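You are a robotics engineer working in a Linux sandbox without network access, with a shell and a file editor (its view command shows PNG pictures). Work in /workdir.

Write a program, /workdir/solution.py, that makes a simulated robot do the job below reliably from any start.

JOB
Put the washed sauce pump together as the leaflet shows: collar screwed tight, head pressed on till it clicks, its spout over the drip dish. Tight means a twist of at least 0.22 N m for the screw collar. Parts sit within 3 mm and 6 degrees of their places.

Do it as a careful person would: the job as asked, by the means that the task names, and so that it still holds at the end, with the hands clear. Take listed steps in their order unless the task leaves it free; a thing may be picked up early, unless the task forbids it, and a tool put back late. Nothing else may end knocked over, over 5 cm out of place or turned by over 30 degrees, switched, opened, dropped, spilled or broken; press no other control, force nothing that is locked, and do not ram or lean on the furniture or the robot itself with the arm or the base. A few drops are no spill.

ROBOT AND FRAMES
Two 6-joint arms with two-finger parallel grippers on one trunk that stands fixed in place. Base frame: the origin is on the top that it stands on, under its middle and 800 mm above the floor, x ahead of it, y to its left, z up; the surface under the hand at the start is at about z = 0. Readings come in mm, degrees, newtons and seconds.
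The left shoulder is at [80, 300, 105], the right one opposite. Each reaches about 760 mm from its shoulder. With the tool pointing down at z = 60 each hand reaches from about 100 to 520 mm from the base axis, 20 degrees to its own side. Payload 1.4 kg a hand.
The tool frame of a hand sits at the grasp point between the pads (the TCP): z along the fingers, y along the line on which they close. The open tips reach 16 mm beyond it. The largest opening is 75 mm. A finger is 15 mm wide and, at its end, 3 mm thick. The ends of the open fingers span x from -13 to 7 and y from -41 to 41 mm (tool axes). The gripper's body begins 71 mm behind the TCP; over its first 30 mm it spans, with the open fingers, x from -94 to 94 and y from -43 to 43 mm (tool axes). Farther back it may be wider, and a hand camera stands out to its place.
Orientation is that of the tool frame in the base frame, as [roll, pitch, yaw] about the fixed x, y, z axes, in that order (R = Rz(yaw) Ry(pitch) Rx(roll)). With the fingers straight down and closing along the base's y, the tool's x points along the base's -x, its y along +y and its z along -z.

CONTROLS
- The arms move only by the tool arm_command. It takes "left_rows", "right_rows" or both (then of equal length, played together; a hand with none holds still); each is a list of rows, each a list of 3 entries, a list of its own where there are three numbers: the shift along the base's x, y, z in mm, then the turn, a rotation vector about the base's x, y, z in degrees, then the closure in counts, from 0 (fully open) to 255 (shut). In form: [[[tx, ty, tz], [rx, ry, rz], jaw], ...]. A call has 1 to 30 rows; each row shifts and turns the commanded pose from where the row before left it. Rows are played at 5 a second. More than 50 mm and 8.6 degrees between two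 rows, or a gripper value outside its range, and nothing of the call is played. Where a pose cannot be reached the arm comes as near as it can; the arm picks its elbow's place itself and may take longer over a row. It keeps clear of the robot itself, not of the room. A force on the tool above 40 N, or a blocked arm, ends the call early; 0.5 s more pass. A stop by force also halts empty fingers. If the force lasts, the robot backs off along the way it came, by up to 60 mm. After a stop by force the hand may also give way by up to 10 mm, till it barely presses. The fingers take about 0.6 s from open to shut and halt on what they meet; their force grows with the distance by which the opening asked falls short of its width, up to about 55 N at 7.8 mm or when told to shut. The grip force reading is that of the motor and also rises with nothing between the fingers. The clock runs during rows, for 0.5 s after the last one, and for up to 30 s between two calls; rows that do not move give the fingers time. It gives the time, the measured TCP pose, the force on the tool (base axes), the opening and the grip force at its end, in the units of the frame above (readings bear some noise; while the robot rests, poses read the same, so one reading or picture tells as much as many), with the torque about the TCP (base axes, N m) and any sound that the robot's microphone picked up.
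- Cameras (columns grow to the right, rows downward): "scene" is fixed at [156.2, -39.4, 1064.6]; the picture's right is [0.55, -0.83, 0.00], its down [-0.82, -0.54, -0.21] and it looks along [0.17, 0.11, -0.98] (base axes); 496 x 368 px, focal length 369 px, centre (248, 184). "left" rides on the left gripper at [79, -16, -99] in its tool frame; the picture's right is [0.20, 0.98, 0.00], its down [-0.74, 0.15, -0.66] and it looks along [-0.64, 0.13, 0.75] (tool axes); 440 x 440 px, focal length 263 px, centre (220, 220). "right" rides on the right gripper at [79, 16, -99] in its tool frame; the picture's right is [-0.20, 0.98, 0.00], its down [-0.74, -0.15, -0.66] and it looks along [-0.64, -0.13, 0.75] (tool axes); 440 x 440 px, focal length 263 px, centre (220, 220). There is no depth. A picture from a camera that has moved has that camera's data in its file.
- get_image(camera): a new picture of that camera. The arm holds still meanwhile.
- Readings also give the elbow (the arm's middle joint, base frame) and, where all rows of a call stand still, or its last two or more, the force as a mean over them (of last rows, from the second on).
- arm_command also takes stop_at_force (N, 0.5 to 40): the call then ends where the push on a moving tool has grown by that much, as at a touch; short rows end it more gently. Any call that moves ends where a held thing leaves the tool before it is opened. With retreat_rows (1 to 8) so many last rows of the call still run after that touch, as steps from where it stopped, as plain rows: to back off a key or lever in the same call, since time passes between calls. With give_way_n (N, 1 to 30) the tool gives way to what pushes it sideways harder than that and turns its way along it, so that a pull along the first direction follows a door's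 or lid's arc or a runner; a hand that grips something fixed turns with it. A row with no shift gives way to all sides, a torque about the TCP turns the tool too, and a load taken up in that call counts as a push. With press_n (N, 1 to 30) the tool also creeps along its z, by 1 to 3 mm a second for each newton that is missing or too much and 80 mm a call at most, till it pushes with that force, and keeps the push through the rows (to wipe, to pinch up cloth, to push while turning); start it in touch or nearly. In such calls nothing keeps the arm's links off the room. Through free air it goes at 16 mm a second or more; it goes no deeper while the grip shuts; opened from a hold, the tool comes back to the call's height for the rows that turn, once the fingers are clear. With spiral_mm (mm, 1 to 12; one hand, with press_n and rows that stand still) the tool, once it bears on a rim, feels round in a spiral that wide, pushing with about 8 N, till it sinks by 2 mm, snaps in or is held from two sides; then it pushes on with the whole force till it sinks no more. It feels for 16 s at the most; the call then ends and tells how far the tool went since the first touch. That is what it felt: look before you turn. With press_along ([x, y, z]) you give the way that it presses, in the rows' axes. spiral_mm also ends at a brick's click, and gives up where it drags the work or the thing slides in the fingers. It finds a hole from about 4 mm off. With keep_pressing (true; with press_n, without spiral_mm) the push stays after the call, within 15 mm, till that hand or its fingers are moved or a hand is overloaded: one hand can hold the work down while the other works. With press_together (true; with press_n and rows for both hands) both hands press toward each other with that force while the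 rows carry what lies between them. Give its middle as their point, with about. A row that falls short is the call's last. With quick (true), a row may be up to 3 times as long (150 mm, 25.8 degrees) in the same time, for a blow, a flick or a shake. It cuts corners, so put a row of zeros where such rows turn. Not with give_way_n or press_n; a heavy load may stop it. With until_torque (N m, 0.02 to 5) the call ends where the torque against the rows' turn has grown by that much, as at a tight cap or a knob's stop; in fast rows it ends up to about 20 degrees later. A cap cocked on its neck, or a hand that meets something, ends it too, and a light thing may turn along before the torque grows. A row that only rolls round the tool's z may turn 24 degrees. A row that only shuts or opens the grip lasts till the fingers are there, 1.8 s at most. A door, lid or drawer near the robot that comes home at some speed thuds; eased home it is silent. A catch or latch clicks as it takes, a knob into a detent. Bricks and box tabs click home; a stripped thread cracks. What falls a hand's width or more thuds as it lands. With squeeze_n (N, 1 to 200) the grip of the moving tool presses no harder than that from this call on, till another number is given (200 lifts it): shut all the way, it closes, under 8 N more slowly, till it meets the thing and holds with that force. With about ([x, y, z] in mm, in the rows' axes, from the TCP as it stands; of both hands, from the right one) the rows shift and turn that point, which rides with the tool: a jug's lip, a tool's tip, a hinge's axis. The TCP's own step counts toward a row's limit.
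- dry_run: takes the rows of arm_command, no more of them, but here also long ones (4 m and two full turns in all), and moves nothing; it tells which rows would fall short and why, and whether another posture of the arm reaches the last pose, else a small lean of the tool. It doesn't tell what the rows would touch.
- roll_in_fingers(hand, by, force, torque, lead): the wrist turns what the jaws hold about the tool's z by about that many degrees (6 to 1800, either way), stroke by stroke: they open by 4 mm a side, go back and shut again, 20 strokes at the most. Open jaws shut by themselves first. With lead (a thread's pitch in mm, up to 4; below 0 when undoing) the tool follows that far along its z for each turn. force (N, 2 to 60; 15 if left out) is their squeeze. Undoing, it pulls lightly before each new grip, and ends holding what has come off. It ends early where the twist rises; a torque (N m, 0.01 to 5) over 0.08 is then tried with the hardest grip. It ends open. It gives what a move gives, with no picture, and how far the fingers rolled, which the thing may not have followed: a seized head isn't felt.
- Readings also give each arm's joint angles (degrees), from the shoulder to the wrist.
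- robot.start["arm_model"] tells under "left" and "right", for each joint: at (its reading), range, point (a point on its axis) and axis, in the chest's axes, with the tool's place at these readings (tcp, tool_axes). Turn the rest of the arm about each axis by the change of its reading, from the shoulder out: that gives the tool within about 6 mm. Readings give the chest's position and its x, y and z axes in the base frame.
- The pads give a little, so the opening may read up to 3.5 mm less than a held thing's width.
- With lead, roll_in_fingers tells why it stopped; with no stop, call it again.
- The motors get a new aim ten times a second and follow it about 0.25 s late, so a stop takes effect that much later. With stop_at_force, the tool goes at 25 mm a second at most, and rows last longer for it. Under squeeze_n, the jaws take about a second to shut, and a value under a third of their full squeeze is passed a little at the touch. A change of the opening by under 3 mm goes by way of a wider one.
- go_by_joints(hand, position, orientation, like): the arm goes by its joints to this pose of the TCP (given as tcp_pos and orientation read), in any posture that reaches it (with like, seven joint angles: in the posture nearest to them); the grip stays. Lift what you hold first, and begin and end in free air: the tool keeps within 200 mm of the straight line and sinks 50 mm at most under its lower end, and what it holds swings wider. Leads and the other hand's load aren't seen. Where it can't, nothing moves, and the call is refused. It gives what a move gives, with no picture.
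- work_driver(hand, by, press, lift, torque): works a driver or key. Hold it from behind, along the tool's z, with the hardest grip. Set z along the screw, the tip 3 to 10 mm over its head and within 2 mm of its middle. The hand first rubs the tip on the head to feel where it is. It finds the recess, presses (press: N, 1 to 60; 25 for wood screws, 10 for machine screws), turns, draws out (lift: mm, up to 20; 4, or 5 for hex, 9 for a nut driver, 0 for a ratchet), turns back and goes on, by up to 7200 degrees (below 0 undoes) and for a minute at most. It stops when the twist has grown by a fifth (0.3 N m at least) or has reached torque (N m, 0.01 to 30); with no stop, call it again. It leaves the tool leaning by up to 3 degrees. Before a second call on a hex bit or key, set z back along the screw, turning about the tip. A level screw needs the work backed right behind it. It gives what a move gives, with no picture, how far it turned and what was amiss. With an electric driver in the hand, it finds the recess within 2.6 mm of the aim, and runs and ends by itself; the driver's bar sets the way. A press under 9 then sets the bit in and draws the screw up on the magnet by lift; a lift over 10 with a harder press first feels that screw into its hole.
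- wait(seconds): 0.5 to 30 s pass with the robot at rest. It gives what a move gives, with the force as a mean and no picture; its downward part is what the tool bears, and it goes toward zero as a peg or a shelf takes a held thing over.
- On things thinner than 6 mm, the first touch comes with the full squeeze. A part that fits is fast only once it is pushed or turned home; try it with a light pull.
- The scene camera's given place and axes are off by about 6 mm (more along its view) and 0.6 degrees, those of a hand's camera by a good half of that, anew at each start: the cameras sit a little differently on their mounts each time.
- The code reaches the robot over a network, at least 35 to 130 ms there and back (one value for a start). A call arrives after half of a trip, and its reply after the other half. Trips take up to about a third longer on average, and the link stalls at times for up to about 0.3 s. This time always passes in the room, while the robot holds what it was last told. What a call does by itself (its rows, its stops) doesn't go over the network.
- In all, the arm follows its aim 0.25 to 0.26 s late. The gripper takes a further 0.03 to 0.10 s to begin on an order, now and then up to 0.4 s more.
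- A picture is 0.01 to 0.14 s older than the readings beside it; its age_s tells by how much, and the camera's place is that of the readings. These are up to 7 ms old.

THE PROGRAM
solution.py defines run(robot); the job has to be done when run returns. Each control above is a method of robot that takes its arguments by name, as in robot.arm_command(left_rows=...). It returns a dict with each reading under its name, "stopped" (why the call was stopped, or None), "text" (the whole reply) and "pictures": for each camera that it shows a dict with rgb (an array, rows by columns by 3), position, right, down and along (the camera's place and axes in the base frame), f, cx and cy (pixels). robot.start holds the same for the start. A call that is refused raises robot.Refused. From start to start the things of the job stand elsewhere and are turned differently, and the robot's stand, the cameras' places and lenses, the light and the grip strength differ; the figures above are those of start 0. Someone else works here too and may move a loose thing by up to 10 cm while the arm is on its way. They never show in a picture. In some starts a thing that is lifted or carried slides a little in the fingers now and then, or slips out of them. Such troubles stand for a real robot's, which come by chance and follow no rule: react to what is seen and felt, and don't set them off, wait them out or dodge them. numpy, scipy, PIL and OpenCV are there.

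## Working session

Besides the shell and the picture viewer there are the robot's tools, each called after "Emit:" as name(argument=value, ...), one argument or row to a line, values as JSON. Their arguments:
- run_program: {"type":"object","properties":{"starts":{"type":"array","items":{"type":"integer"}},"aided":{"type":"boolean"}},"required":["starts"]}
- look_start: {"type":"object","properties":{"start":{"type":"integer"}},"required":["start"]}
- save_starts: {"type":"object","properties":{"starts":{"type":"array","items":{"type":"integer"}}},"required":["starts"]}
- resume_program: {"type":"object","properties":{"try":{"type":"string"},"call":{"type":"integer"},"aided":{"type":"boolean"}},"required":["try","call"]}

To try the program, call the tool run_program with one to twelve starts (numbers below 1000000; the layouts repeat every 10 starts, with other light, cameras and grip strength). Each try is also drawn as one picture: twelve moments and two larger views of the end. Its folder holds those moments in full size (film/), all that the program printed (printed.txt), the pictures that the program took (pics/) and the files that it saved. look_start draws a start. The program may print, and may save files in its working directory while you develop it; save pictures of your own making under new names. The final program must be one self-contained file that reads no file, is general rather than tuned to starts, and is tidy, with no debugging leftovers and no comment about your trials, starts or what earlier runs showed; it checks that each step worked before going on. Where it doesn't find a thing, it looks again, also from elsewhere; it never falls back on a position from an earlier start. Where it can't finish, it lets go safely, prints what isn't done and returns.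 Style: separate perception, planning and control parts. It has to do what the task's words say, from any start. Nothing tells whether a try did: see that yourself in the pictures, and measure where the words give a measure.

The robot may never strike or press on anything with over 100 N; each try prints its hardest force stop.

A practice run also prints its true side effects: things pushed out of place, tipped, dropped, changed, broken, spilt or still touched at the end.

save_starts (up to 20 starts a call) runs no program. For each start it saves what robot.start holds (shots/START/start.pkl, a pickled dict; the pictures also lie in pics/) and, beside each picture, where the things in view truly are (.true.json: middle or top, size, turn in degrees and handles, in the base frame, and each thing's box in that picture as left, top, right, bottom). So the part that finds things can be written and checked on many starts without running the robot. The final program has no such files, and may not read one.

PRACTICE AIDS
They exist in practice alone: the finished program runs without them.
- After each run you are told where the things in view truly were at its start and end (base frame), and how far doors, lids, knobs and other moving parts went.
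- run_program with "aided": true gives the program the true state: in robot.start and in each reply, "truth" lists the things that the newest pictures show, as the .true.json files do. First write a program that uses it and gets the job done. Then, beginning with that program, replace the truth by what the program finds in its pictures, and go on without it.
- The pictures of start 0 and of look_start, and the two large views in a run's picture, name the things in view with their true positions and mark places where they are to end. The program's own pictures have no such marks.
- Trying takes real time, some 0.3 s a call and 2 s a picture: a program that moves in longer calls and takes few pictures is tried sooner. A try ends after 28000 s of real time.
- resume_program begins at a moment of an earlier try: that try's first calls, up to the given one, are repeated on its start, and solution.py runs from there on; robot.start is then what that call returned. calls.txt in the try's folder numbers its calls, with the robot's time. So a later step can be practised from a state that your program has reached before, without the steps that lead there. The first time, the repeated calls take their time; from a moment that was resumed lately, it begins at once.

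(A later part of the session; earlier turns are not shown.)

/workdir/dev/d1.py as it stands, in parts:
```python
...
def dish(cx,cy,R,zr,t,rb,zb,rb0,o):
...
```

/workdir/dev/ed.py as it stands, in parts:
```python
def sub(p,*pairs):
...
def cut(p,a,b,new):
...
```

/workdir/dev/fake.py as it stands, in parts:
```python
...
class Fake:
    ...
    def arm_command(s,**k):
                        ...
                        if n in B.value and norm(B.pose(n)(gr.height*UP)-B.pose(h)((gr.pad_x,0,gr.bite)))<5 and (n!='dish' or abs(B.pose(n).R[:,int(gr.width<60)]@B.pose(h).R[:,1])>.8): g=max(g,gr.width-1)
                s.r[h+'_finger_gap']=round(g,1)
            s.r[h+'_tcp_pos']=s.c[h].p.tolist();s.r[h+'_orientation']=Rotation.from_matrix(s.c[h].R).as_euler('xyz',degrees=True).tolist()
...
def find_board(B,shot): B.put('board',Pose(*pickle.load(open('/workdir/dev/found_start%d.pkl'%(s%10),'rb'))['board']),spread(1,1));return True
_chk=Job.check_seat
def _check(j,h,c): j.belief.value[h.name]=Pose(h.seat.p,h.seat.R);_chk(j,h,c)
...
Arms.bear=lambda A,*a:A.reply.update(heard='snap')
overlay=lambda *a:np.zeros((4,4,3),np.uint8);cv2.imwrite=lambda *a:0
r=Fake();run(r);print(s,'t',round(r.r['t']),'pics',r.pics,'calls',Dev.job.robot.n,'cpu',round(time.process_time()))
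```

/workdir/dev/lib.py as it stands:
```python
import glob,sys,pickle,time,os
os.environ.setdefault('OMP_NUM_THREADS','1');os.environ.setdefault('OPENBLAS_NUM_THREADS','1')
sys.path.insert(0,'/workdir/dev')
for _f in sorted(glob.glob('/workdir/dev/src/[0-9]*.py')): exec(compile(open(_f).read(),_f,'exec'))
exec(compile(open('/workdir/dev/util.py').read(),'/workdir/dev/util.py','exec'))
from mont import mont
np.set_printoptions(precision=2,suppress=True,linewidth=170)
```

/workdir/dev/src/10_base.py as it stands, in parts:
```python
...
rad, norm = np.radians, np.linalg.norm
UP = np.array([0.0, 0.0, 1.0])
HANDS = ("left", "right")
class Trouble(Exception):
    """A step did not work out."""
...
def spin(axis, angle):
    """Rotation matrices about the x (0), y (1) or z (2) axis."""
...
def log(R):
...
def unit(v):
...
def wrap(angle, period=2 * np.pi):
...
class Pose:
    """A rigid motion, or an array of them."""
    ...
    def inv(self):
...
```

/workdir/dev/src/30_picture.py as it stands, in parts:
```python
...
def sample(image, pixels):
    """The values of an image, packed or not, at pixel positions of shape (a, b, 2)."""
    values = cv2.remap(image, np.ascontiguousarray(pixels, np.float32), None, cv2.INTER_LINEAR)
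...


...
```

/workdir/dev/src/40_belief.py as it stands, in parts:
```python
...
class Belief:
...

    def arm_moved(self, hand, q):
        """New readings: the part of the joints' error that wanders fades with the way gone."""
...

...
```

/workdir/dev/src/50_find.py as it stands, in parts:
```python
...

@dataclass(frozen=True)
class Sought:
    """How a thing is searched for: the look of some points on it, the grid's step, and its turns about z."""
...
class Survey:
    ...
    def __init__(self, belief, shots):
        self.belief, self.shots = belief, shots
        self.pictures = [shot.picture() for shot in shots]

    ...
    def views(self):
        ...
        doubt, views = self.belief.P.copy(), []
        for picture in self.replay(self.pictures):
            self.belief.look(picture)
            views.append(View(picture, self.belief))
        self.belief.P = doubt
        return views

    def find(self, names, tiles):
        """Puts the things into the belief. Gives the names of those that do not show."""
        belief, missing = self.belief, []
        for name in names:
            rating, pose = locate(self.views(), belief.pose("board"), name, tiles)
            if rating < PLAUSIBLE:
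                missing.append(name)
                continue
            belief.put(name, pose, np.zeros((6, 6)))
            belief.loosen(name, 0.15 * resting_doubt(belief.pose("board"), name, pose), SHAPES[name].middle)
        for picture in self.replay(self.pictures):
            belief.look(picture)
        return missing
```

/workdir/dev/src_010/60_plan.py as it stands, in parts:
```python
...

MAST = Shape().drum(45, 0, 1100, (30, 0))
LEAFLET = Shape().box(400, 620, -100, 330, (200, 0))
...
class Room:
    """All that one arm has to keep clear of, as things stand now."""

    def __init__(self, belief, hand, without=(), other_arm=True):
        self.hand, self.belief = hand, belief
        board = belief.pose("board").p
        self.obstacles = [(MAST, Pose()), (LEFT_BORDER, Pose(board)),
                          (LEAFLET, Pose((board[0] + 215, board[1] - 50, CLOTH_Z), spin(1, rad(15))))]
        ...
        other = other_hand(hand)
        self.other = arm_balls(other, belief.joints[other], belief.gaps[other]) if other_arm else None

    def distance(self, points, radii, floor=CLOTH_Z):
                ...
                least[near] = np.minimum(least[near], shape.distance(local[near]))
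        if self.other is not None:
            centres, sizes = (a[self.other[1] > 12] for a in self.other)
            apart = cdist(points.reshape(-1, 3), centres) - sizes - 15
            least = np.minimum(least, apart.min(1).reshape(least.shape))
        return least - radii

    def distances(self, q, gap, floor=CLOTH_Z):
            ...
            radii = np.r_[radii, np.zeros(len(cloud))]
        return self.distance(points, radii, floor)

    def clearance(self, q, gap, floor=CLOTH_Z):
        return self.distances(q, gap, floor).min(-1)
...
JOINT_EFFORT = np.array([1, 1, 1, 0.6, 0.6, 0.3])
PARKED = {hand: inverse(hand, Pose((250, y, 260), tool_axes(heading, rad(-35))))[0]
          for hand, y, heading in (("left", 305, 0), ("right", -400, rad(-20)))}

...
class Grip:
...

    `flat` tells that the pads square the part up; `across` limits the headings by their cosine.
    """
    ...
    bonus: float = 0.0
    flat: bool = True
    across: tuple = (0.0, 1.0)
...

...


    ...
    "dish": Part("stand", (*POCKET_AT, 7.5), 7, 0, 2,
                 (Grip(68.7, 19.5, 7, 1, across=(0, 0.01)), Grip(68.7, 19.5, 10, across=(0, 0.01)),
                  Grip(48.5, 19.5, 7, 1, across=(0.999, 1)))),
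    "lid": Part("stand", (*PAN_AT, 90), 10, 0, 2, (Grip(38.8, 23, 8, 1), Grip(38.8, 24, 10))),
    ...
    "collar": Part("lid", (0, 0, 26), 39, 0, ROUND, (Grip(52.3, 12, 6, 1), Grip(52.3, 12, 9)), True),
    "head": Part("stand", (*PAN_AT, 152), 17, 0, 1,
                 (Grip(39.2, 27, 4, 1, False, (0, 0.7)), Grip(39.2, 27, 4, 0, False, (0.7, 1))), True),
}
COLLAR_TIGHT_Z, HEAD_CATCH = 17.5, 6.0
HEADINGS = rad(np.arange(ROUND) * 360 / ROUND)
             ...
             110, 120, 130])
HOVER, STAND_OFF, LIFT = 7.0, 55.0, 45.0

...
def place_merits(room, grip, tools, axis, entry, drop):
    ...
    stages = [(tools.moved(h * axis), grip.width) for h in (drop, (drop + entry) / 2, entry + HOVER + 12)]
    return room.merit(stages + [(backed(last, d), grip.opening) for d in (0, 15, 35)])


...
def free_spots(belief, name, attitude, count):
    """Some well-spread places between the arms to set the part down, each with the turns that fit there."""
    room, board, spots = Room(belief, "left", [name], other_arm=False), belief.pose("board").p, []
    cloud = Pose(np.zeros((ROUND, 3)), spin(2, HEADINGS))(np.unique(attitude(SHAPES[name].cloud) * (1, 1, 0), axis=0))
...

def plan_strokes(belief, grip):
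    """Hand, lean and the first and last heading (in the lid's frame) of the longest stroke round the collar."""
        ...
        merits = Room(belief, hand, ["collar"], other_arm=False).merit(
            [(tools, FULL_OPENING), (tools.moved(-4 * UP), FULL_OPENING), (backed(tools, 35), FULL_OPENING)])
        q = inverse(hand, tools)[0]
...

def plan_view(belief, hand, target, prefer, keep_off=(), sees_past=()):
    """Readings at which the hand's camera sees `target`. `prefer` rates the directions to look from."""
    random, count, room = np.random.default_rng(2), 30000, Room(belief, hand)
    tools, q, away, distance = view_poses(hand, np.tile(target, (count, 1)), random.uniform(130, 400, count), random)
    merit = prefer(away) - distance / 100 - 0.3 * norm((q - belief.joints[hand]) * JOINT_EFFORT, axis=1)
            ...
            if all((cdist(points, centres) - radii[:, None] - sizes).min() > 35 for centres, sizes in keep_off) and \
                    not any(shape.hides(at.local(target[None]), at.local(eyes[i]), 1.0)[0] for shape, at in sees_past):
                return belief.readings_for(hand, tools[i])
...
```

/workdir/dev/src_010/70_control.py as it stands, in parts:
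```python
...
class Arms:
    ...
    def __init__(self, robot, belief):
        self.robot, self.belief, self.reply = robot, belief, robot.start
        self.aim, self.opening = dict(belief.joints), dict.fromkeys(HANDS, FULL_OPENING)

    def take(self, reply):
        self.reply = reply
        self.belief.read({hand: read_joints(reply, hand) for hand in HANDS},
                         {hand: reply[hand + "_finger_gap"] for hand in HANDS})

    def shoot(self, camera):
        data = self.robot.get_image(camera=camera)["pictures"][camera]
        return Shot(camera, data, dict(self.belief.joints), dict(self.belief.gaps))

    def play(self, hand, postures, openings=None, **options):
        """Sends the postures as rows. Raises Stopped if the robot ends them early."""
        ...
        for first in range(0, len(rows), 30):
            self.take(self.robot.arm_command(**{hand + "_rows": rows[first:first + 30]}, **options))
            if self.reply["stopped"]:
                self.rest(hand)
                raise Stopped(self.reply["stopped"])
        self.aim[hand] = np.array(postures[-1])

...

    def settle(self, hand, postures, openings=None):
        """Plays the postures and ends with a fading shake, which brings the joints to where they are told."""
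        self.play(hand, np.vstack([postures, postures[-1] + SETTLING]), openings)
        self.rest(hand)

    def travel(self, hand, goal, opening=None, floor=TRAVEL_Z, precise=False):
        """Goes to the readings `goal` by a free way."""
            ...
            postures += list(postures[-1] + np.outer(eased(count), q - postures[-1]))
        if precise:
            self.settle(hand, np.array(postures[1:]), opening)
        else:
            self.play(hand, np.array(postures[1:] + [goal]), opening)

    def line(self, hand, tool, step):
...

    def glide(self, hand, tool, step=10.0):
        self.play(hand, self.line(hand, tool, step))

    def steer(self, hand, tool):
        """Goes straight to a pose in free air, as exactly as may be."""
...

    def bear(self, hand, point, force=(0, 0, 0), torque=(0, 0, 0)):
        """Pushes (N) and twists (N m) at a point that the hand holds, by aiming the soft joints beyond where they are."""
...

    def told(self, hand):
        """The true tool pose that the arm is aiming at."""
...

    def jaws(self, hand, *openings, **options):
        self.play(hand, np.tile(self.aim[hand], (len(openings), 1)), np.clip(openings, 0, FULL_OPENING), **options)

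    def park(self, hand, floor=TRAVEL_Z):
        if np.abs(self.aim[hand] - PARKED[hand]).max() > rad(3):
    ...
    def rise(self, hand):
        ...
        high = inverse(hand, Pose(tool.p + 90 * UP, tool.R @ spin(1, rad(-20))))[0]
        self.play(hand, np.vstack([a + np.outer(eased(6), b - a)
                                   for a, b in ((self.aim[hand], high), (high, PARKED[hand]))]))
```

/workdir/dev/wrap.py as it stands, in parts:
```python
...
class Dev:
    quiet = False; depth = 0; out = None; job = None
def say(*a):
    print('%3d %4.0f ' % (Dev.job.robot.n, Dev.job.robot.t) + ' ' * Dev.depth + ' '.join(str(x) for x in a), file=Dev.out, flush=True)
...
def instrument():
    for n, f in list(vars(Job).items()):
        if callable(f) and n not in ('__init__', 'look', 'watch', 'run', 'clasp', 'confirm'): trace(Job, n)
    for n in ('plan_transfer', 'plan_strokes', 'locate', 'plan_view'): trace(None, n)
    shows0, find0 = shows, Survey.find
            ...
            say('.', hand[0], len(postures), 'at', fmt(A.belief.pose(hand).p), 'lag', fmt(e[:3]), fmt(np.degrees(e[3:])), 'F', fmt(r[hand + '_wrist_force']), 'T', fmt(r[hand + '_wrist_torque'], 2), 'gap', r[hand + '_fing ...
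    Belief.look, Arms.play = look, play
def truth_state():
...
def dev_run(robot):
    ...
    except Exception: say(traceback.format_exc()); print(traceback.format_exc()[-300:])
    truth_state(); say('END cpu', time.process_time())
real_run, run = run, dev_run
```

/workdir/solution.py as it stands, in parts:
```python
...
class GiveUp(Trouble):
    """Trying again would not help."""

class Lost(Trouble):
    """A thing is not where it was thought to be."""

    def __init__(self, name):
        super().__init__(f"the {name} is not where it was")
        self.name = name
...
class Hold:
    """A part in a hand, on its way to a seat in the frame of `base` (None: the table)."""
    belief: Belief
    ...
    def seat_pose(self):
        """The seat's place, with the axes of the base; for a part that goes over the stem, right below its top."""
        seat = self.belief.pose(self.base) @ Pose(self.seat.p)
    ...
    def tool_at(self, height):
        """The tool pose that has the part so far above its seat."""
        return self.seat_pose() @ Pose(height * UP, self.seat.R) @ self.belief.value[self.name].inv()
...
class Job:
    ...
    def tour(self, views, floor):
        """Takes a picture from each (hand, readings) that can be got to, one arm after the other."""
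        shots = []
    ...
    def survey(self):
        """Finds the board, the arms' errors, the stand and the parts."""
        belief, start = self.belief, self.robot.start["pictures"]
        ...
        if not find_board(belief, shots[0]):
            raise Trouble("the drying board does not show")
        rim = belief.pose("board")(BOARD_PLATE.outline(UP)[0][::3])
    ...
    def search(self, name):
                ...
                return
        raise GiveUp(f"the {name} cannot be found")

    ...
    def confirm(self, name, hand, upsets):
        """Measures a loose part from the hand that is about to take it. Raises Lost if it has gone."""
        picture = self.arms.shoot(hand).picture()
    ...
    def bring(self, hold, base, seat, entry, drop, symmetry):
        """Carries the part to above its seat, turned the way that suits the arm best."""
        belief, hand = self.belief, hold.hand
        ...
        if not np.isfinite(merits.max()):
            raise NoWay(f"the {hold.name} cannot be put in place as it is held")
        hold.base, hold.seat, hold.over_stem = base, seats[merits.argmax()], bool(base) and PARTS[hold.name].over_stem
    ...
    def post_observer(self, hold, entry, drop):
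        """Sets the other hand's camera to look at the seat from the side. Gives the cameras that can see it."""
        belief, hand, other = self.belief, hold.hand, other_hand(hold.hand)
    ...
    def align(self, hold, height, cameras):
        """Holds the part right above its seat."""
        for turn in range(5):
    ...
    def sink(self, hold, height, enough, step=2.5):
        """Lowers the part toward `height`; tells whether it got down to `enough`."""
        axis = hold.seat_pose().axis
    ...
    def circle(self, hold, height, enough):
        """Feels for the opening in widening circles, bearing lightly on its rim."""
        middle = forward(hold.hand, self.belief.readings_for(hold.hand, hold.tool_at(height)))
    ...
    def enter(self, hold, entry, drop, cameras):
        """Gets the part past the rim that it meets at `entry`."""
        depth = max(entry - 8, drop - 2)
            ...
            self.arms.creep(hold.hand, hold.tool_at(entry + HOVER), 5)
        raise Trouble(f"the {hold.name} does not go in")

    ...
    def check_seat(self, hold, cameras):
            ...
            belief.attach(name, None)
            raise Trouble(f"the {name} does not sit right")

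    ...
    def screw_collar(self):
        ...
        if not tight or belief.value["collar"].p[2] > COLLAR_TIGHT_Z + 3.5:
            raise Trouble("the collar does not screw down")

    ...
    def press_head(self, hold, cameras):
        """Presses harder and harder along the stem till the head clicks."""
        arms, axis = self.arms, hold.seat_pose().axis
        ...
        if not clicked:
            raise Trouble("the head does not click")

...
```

View /workdir/runs/011_start3/film.png

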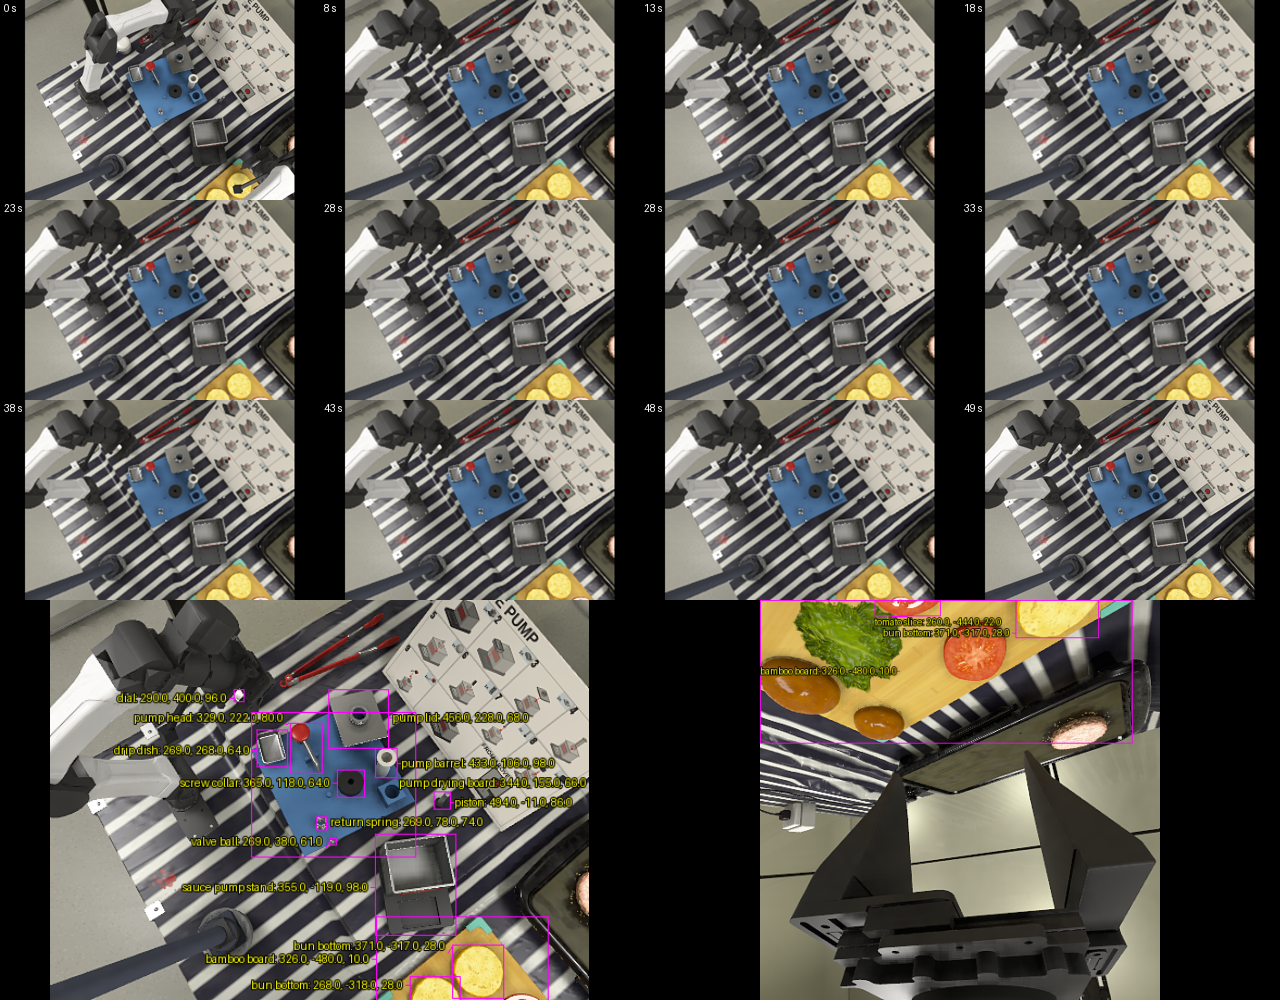

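```bash
cd /workdir/dev; cat > /tmp/x.py <<'E'
import sys,re,collections;sys.path.insert(0,'/workdir/dev')
from lib import *
out,J=pickle.load(open('/workdir/runs/011_start3/dry.pkl','rb'))
rows=[]
for h,q,t in out:
    lab='ok' if 'every' in t else 'body' if 'body' in t and 'no clear' in t else 'other' if 'other arm' in t and 'no clear' in t else 'self' if 'itself' in t or 'own' in t else None
    if lab is None: continue
    p,r=arm_balls(h,q,75);n=len(hand_balls(75));p,r=p[:n],r[:n]
    base=min((Drum(0,0,150,ARM_BASE[g][:2]).distance(p)-r).min() for g in HANDS)
    mast=(Drum(0,0,1000,(30,0)).distance(p)-r).min()
    pts=chain(h,q)[0];up=(cdist(p,np.linspace(pts[1],pts[2],12))-r[:,None]).min()
    o=other_hand(h);po,ro=arm_balls(o,J[o],75);P,R=arm_balls(h,q,75);oth=(cdist(P,po)-R[:,None]-ro).min()
    rows.append((lab,base,mast,up,oth))
for lab in ('body','other','self'):
    print(lab,' '.join('(%.0f %.0f %.0f %.0f)'%x[1:] for x in rows if x[0]==lab))
A=np.array([x[1:] for x in rows if x[0]=='ok']);print(np.sort(A,0)[:8].T)
print(set(re.findall(r'row 1: ([^;]*);',' '.join(t for _,_,t in out))))
E
python3 /tmp/x.py
```

```text
body (35 283 32 289) (174 -26 223 117) (46 108 31 291) (47 224 43 386) (1 135 5 359) (38 261 38 448) (-8 167 -2 382) (28 114 14 344) (210 -14 189 145) (57 88 245 -8) (162 -17 183 40) (54 208 42 421) (73 94 51 271) (56 166 45 351) (66 104 51 331) (162 6 135 211) (28 278 34 350) (185 -32 217 124) (168 -12 163 206) (138 33 119 287) (41 117 34 368) (3 245 15 436) (201 -15 206 97) (59 61 47 251) (21 196 19 425) (162 -11 144 137) (214 -1 190 161) (31 100 20 277) (10 166 0 381) (195 -28 218 105) (34 215 25 466) (54 86 34 301) (28 148 16 360) (49 107 37 353) (27 206 16 396) (66 58 242 13) (31 148 235 -25) (150 11 227 83) (20 190 2 411) (-10 148 -2 392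) (-3 170 -5 415) (15 124 10 322) (175 -12 151 173) (22 165 9 367) (2 249 -10 522) (22 161 7 414) (-14 183 -6 396) (60 90 44 290) (31 156 -4 350) (15 179 8 373) (48 148 36 401) (38 246 28 472) (27 216 23 414) (74 80 71 279) (215 1 195 174) (47 221 57 410) (31 145 24 396) (57 101 223 -26) (39 128 227 -42) (12 247 8 484) (34 144 23 308) (174 9 157 217) (62 206 44 399)
other (1 159 237 -74) (36 111 188 -34) (27 163 247 -1) (24 106 231 -46) (12 163 244 -7) (130 42 181 5) (27 109 226 -53) (39 74 233 -24) (15 118 226 -1) (1 200 237 -7) (132 25 175 13) (7 149 238 -56) (61 114 237 -37) (31 106 235 -13) (27 108 249 20) (-14 157 247 -9) (11 147 235 -27)
self 
[[ 24.95  25.86  27.76  28.47  30.14  30.57  30.68  32.48]
 [-25.24 -19.45 -17.6  -15.28 -15.1  -14.96 -12.63 -10.23]
 [ 21.18  21.47  23.42  23.87  28.07  29.94  31.17  31.39]
 [-36.22 -28.72  -7.95  -7.67  -2.84   1.33   2.84   4.06]]
{'joint 4 at its end (1 is at the shoulder)', 'joint 4, 6 at its end (1 is at the shoulder)', 'the arm would meet the other arm', 'joint 6 at its end (1 is at the shoulder)', "the arm would meet the robot's body"}
```

```bash
cd /workdir/dev; python3 - <<'E'
from ed import *
# ---- planner
sub('60_plan.py','MAST = Shape().drum(45, 0, 1100, (30, 0))','MOUNTS = Shape().drum(45, 0, 1100, (30, 0)).drum(72, 0, 150, ARM_BASE["left"][:2]).drum(72, 0, 150, ARM_BASE["right"][:2])',
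'(MAST, Pose())','(MOUNTS, Pose())',
'''    """All that one arm has to keep clear of, as things stand now."""

    def __init__(self, belief, hand, without=(), other_arm=True):''','''    """All that one arm has to keep clear of, as things stand now or with the other arm parked."""

    def __init__(self, belief, hand, without=(), parked=False):''',
'''        self.other = arm_balls(other, belief.joints[other], belief.gaps[other]) if other_arm else None
''','''        centres, radii = arm_balls(other, PARKED[other] if parked else belief.joints[other], belief.gaps[other])
        self.other = centres[radii > 12], radii[radii > 12] + 15
''',
'''        if self.other is not None:
            centres, sizes = (a[self.other[1] > 12] for a in self.other)
            apart = cdist(points.reshape(-1, 3), centres) - sizes - 15
            least = np.minimum(least, apart.min(1).reshape(least.shape))
        return least - radii
''','''        apart = cdist(points.reshape(-1, 3), self.other[0]) - self.other[1]
        return np.minimum(least, apart.min(1).reshape(least.shape)) - radii
''',
'''        return self.distance(points, radii, floor)

    def clearance''','''        shoulder, elbow = np.moveaxis(chain(self.hand, q)[0][..., 1:3, None, :], -3, 0)
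        out, along = points - shoulder, unit(elbow - shoulder)
        upper_arm = norm(out - along * (out * along).sum(-1, keepdims=True).clip(0, LINKS[1, 2]), axis=-1) - 52
        return np.minimum(self.distance(points, radii, floor), np.where(radii < 30, upper_arm - radii, np.inf))

    def clearance''',
'other_arm=False','parked=True',
'''PARKED = {hand: inverse(hand, Pose((250, y, 260), tool_axes(heading, rad(-35))))[0]
          for hand, y, heading in (("left", 305, 0), ("right", -400, rad(-20)))}''',
'''PARKED = {"left": inverse("left", Pose((275, 305, 385), tool_axes(0, rad(-62))))[0],
          "right": inverse("right", Pose((255, -400, 290), tool_axes(rad(-20), rad(-42))))[0]}''',
'''"head": Part("stand", (*PAN_AT, 152), 17, 0, 1,
                 (Grip(39.2, 27, 4, 1, False, (0, 0.7)), Grip(39.2, 27, 4, 0, False, (0.7, 1))), True),''',
'''"head": Part("stand", (*PAN_AT, 152), 13, 0, 1,
                 (Grip(39, 27.5, 4, 1, False, (0, 0.7)), Grip(39, 27.5, 4, 0, False, (0.7, 1))), True),''',
'COLLAR_TIGHT_Z, HEAD_CATCH = 17.5, 6.0','COLLAR_TIGHT_Z, HEAD_CATCH, HEAD_DEPTH = 17.5, 6.0, 16.5',
'''def plan_strokes(''','''def plan_rest(belief, name, hand, grip):
    """A free spot on which a hand can set down the part that it holds."""
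    room, best = Room(belief, hand, [name], parked=True), (-np.inf, None)
    for spot, clear in stopovers(belief, name):
        poses = spot @ Pose(np.zeros((clear.sum(), 3)), spin(2, HEADINGS[clear]))
        merits = place_merits(room, grip, poses @ belief.value[name].inv(), UP, 6, 0)
        best = max(best, (merits.max(), poses[merits.argmax()]), key=lambda entry: entry[0])
    if best[1] is None:
        raise NoWay(f"there is no room to set the {name} down")
    return best[1]


def plan_strokes(''',
'''@dataclass
class Grasp:''','''def seat_error(belief, name):
    """How a part lies against its seat: its shift, its tilt, and its turn from the nearest way that fits."""
    part = PARTS[name]
    pose = (belief.pose(part.base) @ Pose(part.seat)).inv() @ belief.pose(name)
    turn = 0.0 if part.symmetry == ROUND else wrap(pose.yaw, 2 * np.pi / part.symmetry)
    return pose.p, np.arccos(min(pose.axis[2], 1)), turn


@dataclass
class Grasp:''')
# ---- control
sub('70_control.py','''        self.aim, self.opening = dict(belief.joints), dict.fromkeys(HANDS, FULL_OPENING)

    def take(self, reply):
        self.reply = reply
''','''        self.aim, self.opening = dict(belief.joints), dict.fromkeys(HANDS, FULL_OPENING)
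        self.last_moved, self.sounds = HANDS[0], ""

    def command(self, hand, rows, **options):
        """Sends one call. Gives the reason if it ends early."""
        try:
            reply = self.robot.arm_command(**{hand + "_rows": rows}, **options)
        except self.robot.Refused as refusal:
            return str(refusal)
        self.reply, self.last_moved = reply, hand
        self.sounds += str(reply.get("heard") or "")
''','''                         {hand: reply[hand + "_finger_gap"] for hand in HANDS})
''','''                         {hand: reply[hand + "_finger_gap"] for hand in HANDS})
        return reply["stopped"] or next((reply[key] for key in reply if "out of reach" in key), None)
''','''            self.take(self.robot.arm_command(**{hand + "_rows": rows[first:first + 30]}, **options))
            if self.reply["stopped"]:
                self.rest(hand)
                raise Stopped(self.reply["stopped"])
''','''            reason = self.command(hand, rows[first:first + 30], **options)
            if reason:
                self.rest(hand)
                raise Stopped(reason)
''','''    def glide(self, hand, tool, step=10.0):
        self.play(hand, self.line(hand, tool, step))

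''','',
''', floor=TRAVEL_Z, precise=False):''',''', floor=TRAVEL_Z):''',
'''        if precise:
            self.settle(hand, np.array(postures[1:]), opening)
        else:
            self.play(hand, np.array(postures[1:] + [goal]), opening)
''','''        self.play(hand, np.array(postures[1:] + [goal]), opening)
''',
'''    def settle(self, hand, postures, openings=None):''','''    def settle(self, hand, postures):''','postures[-1] + SETTLING]), openings)','postures[-1] + SETTLING]))',
'''np.clip(openings, 0, FULL_OPENING), **options)
''','''np.clip(openings, 0, FULL_OPENING))

    def let_go(self, hand):
        """Opens the fingers gently and draws them back."""
        self.jaws(hand, *(self.belief.gaps[hand] + np.array([-1, 3, 7, 12, 24, 24])))
        self.creep(hand, backed(self.belief.pose(hand), BACK_OFF), 8)
''','def jaws(self, hand, *openings, **options):','def jaws(self, hand, *openings):',
'''        self.play(hand, np.vstack([a + np.outer(eased(6), b - a)''','''        self.play(hand, np.vstack([a + np.outer(eased(9), b - a)''')
cut('70_control.py','    def bear(','    def told(','''    def exerted(self, hand, point):
        """The force (N) of the hand as measured, and its torque (N m) about a point."""
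        force, torque = (-np.array(self.reply[f"{hand}_wrist_{what}"]) for what in ("force", "torque"))
        return force, torque + np.cross(self.belief.pose(hand).p - point, force) / 1000

    def bear(self, hand, point, force=(0, 0, 0), torque=(0, 0, 0)):
        """Pushes and twists at a point of something fixed: the soft joints are aimed on by what is still missing."""
        force, torque = np.subtract((force, torque), self.exerted(hand, point))
        points, axes, tool = chain(hand, self.belief.joints[hand])
        levers = np.cross(axes, tool(self.belief.pose(hand).local(point)) - points) / 1000
        start = self.aim[hand]
        goal = start + (levers @ force + axes @ torque) / STIFFNESS
        step = forward(hand, goal).twist_from(forward(hand, start))
        shares = eased(max(norm(step[:3]) / 12, norm(step[3:]) / rad(3), 3))
        self.play(hand, np.vstack([trembling(start + np.outer(shares, goal - start)), goal, goal]))

''')
sub('60_plan.py','HOVER, STAND_OFF, LIFT = 7.0, 55.0, 45.0','HOVER, STAND_OFF, BACK_OFF, LIFT = 7.0, 55.0, 35.0, 45.0','for d in (0, 15, 35)])','for d in (0, 15, BACK_OFF)])','backed(tools, 35)','backed(tools, BACK_OFF)')
E
cat > src/80_job.py <<'E'


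# =====================================================================================
# The job
# =====================================================================================

class GiveUp(Trouble):
    """Trying again would not help."""


class Lost(Trouble):
    """A thing is not where it was thought to be."""

    def __init__(self, name):
        super().__init__(f"the {name} is not where it was")
        self.name = name


@dataclass
class Hold:
    """A part in a hand, on its way to a seat in the frame of `base` (None: the table)."""
    belief: Belief
    name: str
    hand: str
    grip: Grip
    base: str = None
    seat: Pose = None
    over_stem: bool = False
    mishaps: int = 0

    def seat_pose(self):
        """The seat's place, with the axes of the base; for a part that goes over the stem, right below its top."""
        seat = self.belief.pose(self.base) @ Pose(self.seat.p)
        if self.over_stem:
            x, y, z = seat.local(self.belief.pose("piston")(STEM_TOP * UP))
            seat = seat @ Pose((x, y, z - HEAD_DEPTH if self.name == "head" else 0))
        return seat

    def tool_at(self, height):
        """The tool pose that has the part so far above its seat."""
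        return self.seat_pose() @ Pose(height * UP, self.seat.R) @ self.belief.value[self.name].inv()

    def offset(self):
        return self.seat_pose().inv() @ self.belief.pose(self.name) @ Pose(R=self.seat.R.T)

    def gripped(self):
        return self.belief.gaps[self.hand] > self.grip.width / 2

    def slide(self, size):
        """How the part may have slid between the pads."""
        return size ** 2 * spread((3, 0.3, 3), (1, 6, 1)), self.grip.height * UP


def nudge(name, shift, rise, tilt, turn):
    """How a thing may have been upset: by mm across and up, by degrees of tilt and turn."""
    return {name: (spread((shift, shift, rise), (tilt, tilt, turn)), SHAPES[name].middle)}


STAND_NUDGE = nudge("stand", 4, 0.7, 0.7, 3)
SUNK_PARTS = ("ball", "spring")
COLLAR_TWIST, COLLAR_TWIST_READ = 0.46, 0.36


class Job:
    def __init__(self, robot):
        self.robot, self.hold, self.grasps_tried = robot, None, []
        scene = robot.start["pictures"]["scene"]
        axes = Rotation.from_matrix(np.c_[scene["right"], scene["down"], scene["along"]]).as_matrix()
        self.belief = Belief({hand: read_joints(robot.start, hand) for hand in HANDS}, Pose(scene["position"], axes))
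        self.arms = Arms(robot, self.belief)

    # ---------------------------------------------------------------------- looking

    def look(self, camera, upsets=None):
        return self.belief.look(self.arms.shoot(camera).picture(), upsets)

    def free_hands(self):
        return [hand for hand in HANDS if self.hold is None or hand != self.hold.hand]

    def tour(self, views, floor):
        """Takes a picture from each (hand, readings) that can be got to, one arm after the other."""
        shots = []
        for hand in HANDS:
            postures = [q for viewer, q in views if viewer == hand]
            while postures:
                postures.sort(key=lambda q: -norm((q - self.belief.joints[hand]) * JOINT_EFFORT))
                goal = postures.pop()
                with suppress(NoWay, Stopped):
                    self.arms.park(other_hand(hand), floor)
                    self.arms.travel(hand, goal, FULL_OPENING, floor)
                    shots.append(self.arms.shoot(hand))
        return shots

    def begin(self):
        """Measures the hand cameras against the fingers and gets the arms out of the scene camera's view."""
        for hand in HANDS:
            picture = self.robot.start["pictures"][hand]
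            self.belief.see_fingers(Picture(hand, picture, picture["rgb"]))
        for hand in HANDS:
            self.arms.rise(hand)

    def survey(self):
        """Finds the board, the arms' errors, the stand and the parts."""
        belief, shots = self.belief, [self.arms.shoot("scene")]
        if not find_board(belief, shots[0]):
            raise Trouble("the drying board does not show")
        rim = belief.pose("board")(BOARD_PLATE.outline(UP)[0][::3])
        overviews = {hand: plan_survey(belief, [hand], rim, 3, SURVEY_Z, (260, 420), 0) for hand in HANDS}
        for view in overviews["left"]:
            for shot in self.tour([view], SURVEY_Z):
                belief.see_board_roughly(shot.board_picture())
                shots.append(shot)
        closer = plan_survey(belief, HANDS, work_area(belief, 20), 12, SURVEY_Z, (170, 320), 0)
        survey = Survey(belief, shots + self.tour(overviews["right"] + closer, SURVEY_Z))
        survey.calibrate()
        for name in survey.find(SOUGHT, work_area(belief, TILE)):
            self.search(name)

    def search(self, name):
        """Looks for a thing on the table: near where it last was, if that is known, and then everywhere.

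        Till it is found, the arms keep clear of its last place.
        """
        belief, floor = self.belief, SURVEY_Z
        last = belief.pose(name).p if name in belief.value else None
        if name == "stand":
            floor = max([floor] + [belief.pose(thing)(SHAPES[thing].cloud)[:, 2].max() for thing in belief.things()])
        for seed, (around, count) in enumerate(((last, 6), (None, 12), (None, 16)), 1):
            views = plan_survey(belief, self.free_hands(), work_area(belief, 20, around), count, floor,
                                (170, floor + 170), seed)
            survey = Survey(belief, self.tour(views, floor) + [self.arms.shoot("scene")])
            if not survey.find([name], work_area(belief, TILE, around)):
                return
        raise GiveUp(f"the {name} cannot be found")

    def inspect(self, name):
        """Whether a thing shows about where it is thought to be, from any of several sides."""
        belief = self.belief
        target = belief.pose(name)(SHAPES[name].middle)
        for turn, hand in zip(rad([180, 270, 90, 0]), 4 * self.free_hands()[::-1]):
            side = unit(spin(2, turn)[:, 0] + 0.7 * UP)
            with suppress(NoWay, Stopped):
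                self.arms.park(other_hand(hand))
                self.arms.travel(hand, plan_view(belief, hand, name, target, lambda away: 4 * away @ side), FULL_OPENING)
                if self.look(hand, {**STAND_NUDGE, **nudge(name, 6, 6, 6, 10)})[name]:
                    return True
        return False

    def watch(self, hold, *cameras):
        """Measures the held part anew, with all else in view. Tells whether the stand may still be where it was."""
        if not hold.gripped():
            raise Trouble(f"the {hold.name} has slipped out")
        self.belief.loosen(hold.name, spread((0.3, 0.1, 0.3), (0.2, 0.5, 0.2)), hold.grip.height * UP)
        verdicts = []
        for camera in cameras:
            picture = self.arms.shoot(camera).picture()
            seen = self.belief.look(picture, {hold.name: hold.slide(1), **STAND_NUDGE})
            if seen[hold.name] is False and camera == hold.hand:
                self.belief.follow(picture, hold.name, hold.slide(3))
                self.belief.see(picture, hold.name)
            verdicts += [seen[name] for name in ("stand", "lid") if self.belief.root(name) == "stand"]
        return any(verdicts) or False not in verdicts

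    # ---------------------------------------------------------------------- picking

    def take(self, name, grasp):
        """Closes a hand on a part, after looking at it twice on the way."""
        belief, arms, hand, grip = self.belief, self.arms, grasp.hand, grasp.grip
        arms.park(other_hand(hand))
        arms.travel(hand, belief.readings_for(hand, backed(belief.pose(name) @ grasp.tool, STAND_OFF)), grip.opening)
        belief.loosen(name, spread((0.7, 0.7, 0.3), 0.3), SHAPES[name].middle)
        self.confirm(name, hand)
        arms.steer(hand, backed(belief.pose(name) @ grasp.tool, 22))
        self.confirm(name, hand)
        tool = belief.pose(name) @ grasp.tool
        arms.creep(hand, tool, 5)
        for _ in range(2):
            if norm(tool.p - belief.pose(hand).p) > 1.3:
                arms.correct(hand, tool)
        arms.jaws(hand, grip.width + 6, grip.width, grip.width - 6, 0, 0)
        if not grip.width - 6 < belief.gaps[hand] < grip.width + 3:
            raise Lost(name)
        self.hold = Hold(belief, name, hand, grip)
        belief.clasp(name, hand, grip.height * UP, grip.squares)

    def confirm(self, name, hand):
        """Measures a loose part from the hand that is about to take it. Raises Lost if it has gone."""
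        picture = self.arms.shoot(hand).picture()
        if not self.belief.look(picture, nudge(name, 4, 0.5, 0.5, 4))[name] and \
                shows(View(picture, self.belief, name), name, self.belief.pose(name)) is False:
            raise Lost(name)

    def lift(self, hold, least):
        """Raises the part, and out of its seat if it is in there."""
        shift, axis = seat_error(self.belief, hold.name)[0], UP
        if norm(shift[:2]) < 15:
            part = PARTS[hold.name]
            least, axis = max(least, part.entry + HOVER + 5 - shift[2]), self.belief.pose(part.base).axis
        self.arms.creep(hold.hand, self.arms.told(hold.hand).moved(least * axis), 8)

    # ---------------------------------------------------------------------- placing

    def bring(self, hold, base, seat, entry, drop, symmetry):
        """Carries the part to above its seat, turned the way that suits the arm best."""
        belief, hand = self.belief, hold.hand
        seats = seat @ Pose(np.zeros((symmetry, 3)), spin(2, HEADINGS[::ROUND // symmetry]))
        tools = belief.pose(base) @ seats @ belief.value[hold.name].inv()
        merits = place_merits(Room(belief, hand, [hold.name], parked=True), hold.grip, tools,
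                              belief.pose(base).axis, entry, drop) - 30 * tools.R[:, 2, 1] ** 2
        if not np.isfinite(merits.max()):
            raise NoWay(f"the {hold.name} cannot be put in place as it is held")
        hold.base, hold.seat, hold.over_stem = base, seats[merits.argmax()], bool(base) and PARTS[hold.name].over_stem
        self.arms.park(other_hand(hand))
        self.arms.travel(hand, belief.readings_for(hand, hold.tool_at(entry + HOVER + 12)))

    def post_observer(self, hold, entry, drop):
        """Sets the other hand's camera to look at the seat from the side. Gives the cameras that can see it."""
        belief, hand, other = self.belief, hold.hand, other_hand(hold.hand)
        target = hold.seat_pose()(max(entry, drop) * UP + (0, 0, 5))
        own = unit((belief.pose(hand + " camera").p - target)[:2])
        tools = [hold.tool_at(entry + HOVER + 12), hold.tool_at(drop), backed(hold.tool_at(drop), BACK_OFF)]
        busy = [arm_balls(hand, inverse(hand, tool)[0], FULL_OPENING) for tool in tools]

        def prefer(away):
            return -2.5 * np.abs(unit(away[:, :2]) @ own) - 3 * np.abs(away[:, 2] - 0.45)

        with suppress(NoWay):
            self.arms.travel(other, plan_view(belief, other, hold.name, target, prefer, busy), FULL_OPENING)
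            return hand, other
        return hand, "scene"

    def align(self, hold, height, cameras):
        """Holds the part right above its seat."""
        for turn in range(5):
            self.arms.steer(hold.hand, hold.tool_at(height))
            if turn == 0:
                self.watch(hold, *cameras)
            offset = hold.offset()
            if norm(offset.p[:2]) < 0.7 and norm(log(offset.R)) < rad(1.2):
                return

    def sink(self, hold, height, enough, step=2.5):
        """Lowers the part toward `height`; tells whether it got down to `enough`."""
        axis = hold.seat_pose().axis
        self.arms.creep(hold.hand, hold.tool_at(height), step)
        for _ in range(2):
            if hold.offset().p[2] > enough:
                self.arms.correct(hold.hand, hold.tool_at(height).moved(-axis), np.eye(3) - 0.7 * np.outer(axis, axis))
        return hold.offset().p[2] <= enough

    def circle(self, hold, height, enough):
        """Feels for the opening in widening circles, bearing lightly on its rim."""
        middle = forward(hold.hand, self.belief.readings_for(hold.hand, hold.tool_at(height)))
        round_trip = spin(2, np.linspace(0, 2 * np.pi, 11))[:, :, 0] @ hold.seat_pose().R.T
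        for radius in (2.5, 4, 5.5):
            q = inverse(hold.hand, middle.moved(radius * round_trip))[0]
            self.arms.play(hold.hand, np.vstack([q, q[:-1].mean(0)]))
            if hold.offset().p[2] <= enough:
                return True
        return False

    def enter(self, hold, entry, drop, cameras):
        """Gets the part past the rim that it meets at `entry`."""
        depth = max(entry - 8, drop - 2)
        for attempt in range(3):
            self.align(hold, entry + HOVER, cameras)
            if self.sink(hold, depth, entry - 4) or (attempt and self.circle(hold, depth - 2, entry - 4)):
                return
            self.belief.loosen("stand", spread(0.4, 0.2))
            self.arms.creep(hold.hand, hold.tool_at(entry + HOVER), 5)
            if not self.watch(hold, *cameras):
                raise Lost("stand")
        raise Trouble(f"the {hold.name} does not go in")

    def release(self, hold):
        self.belief.attach(hold.name, hold.base)
        self.hold = None
        self.arms.let_go(hold.hand)

    def insert(self, hold):
        belief, name, part = self.belief, hold.name, PARTS[hold.name]
        self.bring(hold, part.base, Pose(part.seat), part.entry, part.drop, part.symmetry)
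        belief.loosen("stand", spread(0.3, 0.15))
        cameras = self.post_observer(hold, part.entry, part.drop)
        if not self.watch(hold, *cameras):
            raise Lost("stand")
        if part.drop > part.entry:
            self.align(hold, part.drop + HOVER, cameras)
        else:
            self.enter(hold, part.entry, part.drop, cameras)
        if name == "head":
            self.press_head(hold, cameras)
        else:
            hold.over_stem = False
            self.sink(hold, part.drop or -5, part.drop + 2.5, 4 if part.drop else 3)
            self.watch(hold, *cameras)
        self.release(hold)
        self.expect_seated(hold)
        if name not in SUNK_PARTS:
            seen = [self.look(camera, {**STAND_NUDGE, **nudge(name, 2, 7, 3, 3)})[name] for camera in cameras]
            if False in seen and not any(seen):
                raise Lost(name)

    def expect_seated(self, hold):
        """Updates the belief for a part that has left the fingers at or above its seat."""
        belief, name = self.belief, hold.name
        belief.loosen("stand", spread(0.5, 0.3))
        if name == "collar":
            belief.put("piston", Pose(PARTS["piston"].seat), spread((0.5, 0.5, 1.5), (1.2, 1.2, 0)), "barrel")
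        if hold.offset().p[2] > 8:
            belief.put(name, hold.seat, spread((0.5, 0.5, 3), (1, 1, 1)), hold.base)
        tilt = 3 if name == "piston" else 1
        belief.loosen(name, spread((0.7, 0.7, 1.5), (tilt, tilt, 1)), (0, 0, 6))
        if name in SUNK_PARTS:
            belief.drop(name)

    def seated(self, name):
        """Whether a part is in its place, as last seen. The ball and the spring are there when they have sunk in."""
        if name not in self.belief.value:
            return True
        shift, tilt, turn = seat_error(self.belief, name)
        if name == "head":
            return self.hold is None and norm(shift[:2]) < 8 and ("snap" in self.arms.sounds or shift[2] < 2)
        lowest = -11 if name == "collar" else -3.5
        return self.hold is None and norm(shift[:2]) < 3.5 and lowest < shift[2] < 3.5 and \
            max(tilt, abs(turn)) < rad(9 if name == "piston" else 4.5)

    def set_down(self, hold, spot):
        self.bring(hold, None, spot, 6, 0, ROUND if PARTS[hold.name].symmetry == ROUND else 1)
        self.align(hold, HOVER + 3, [hold.hand])
        self.sink(hold, -2, 1)
        self.release(hold)
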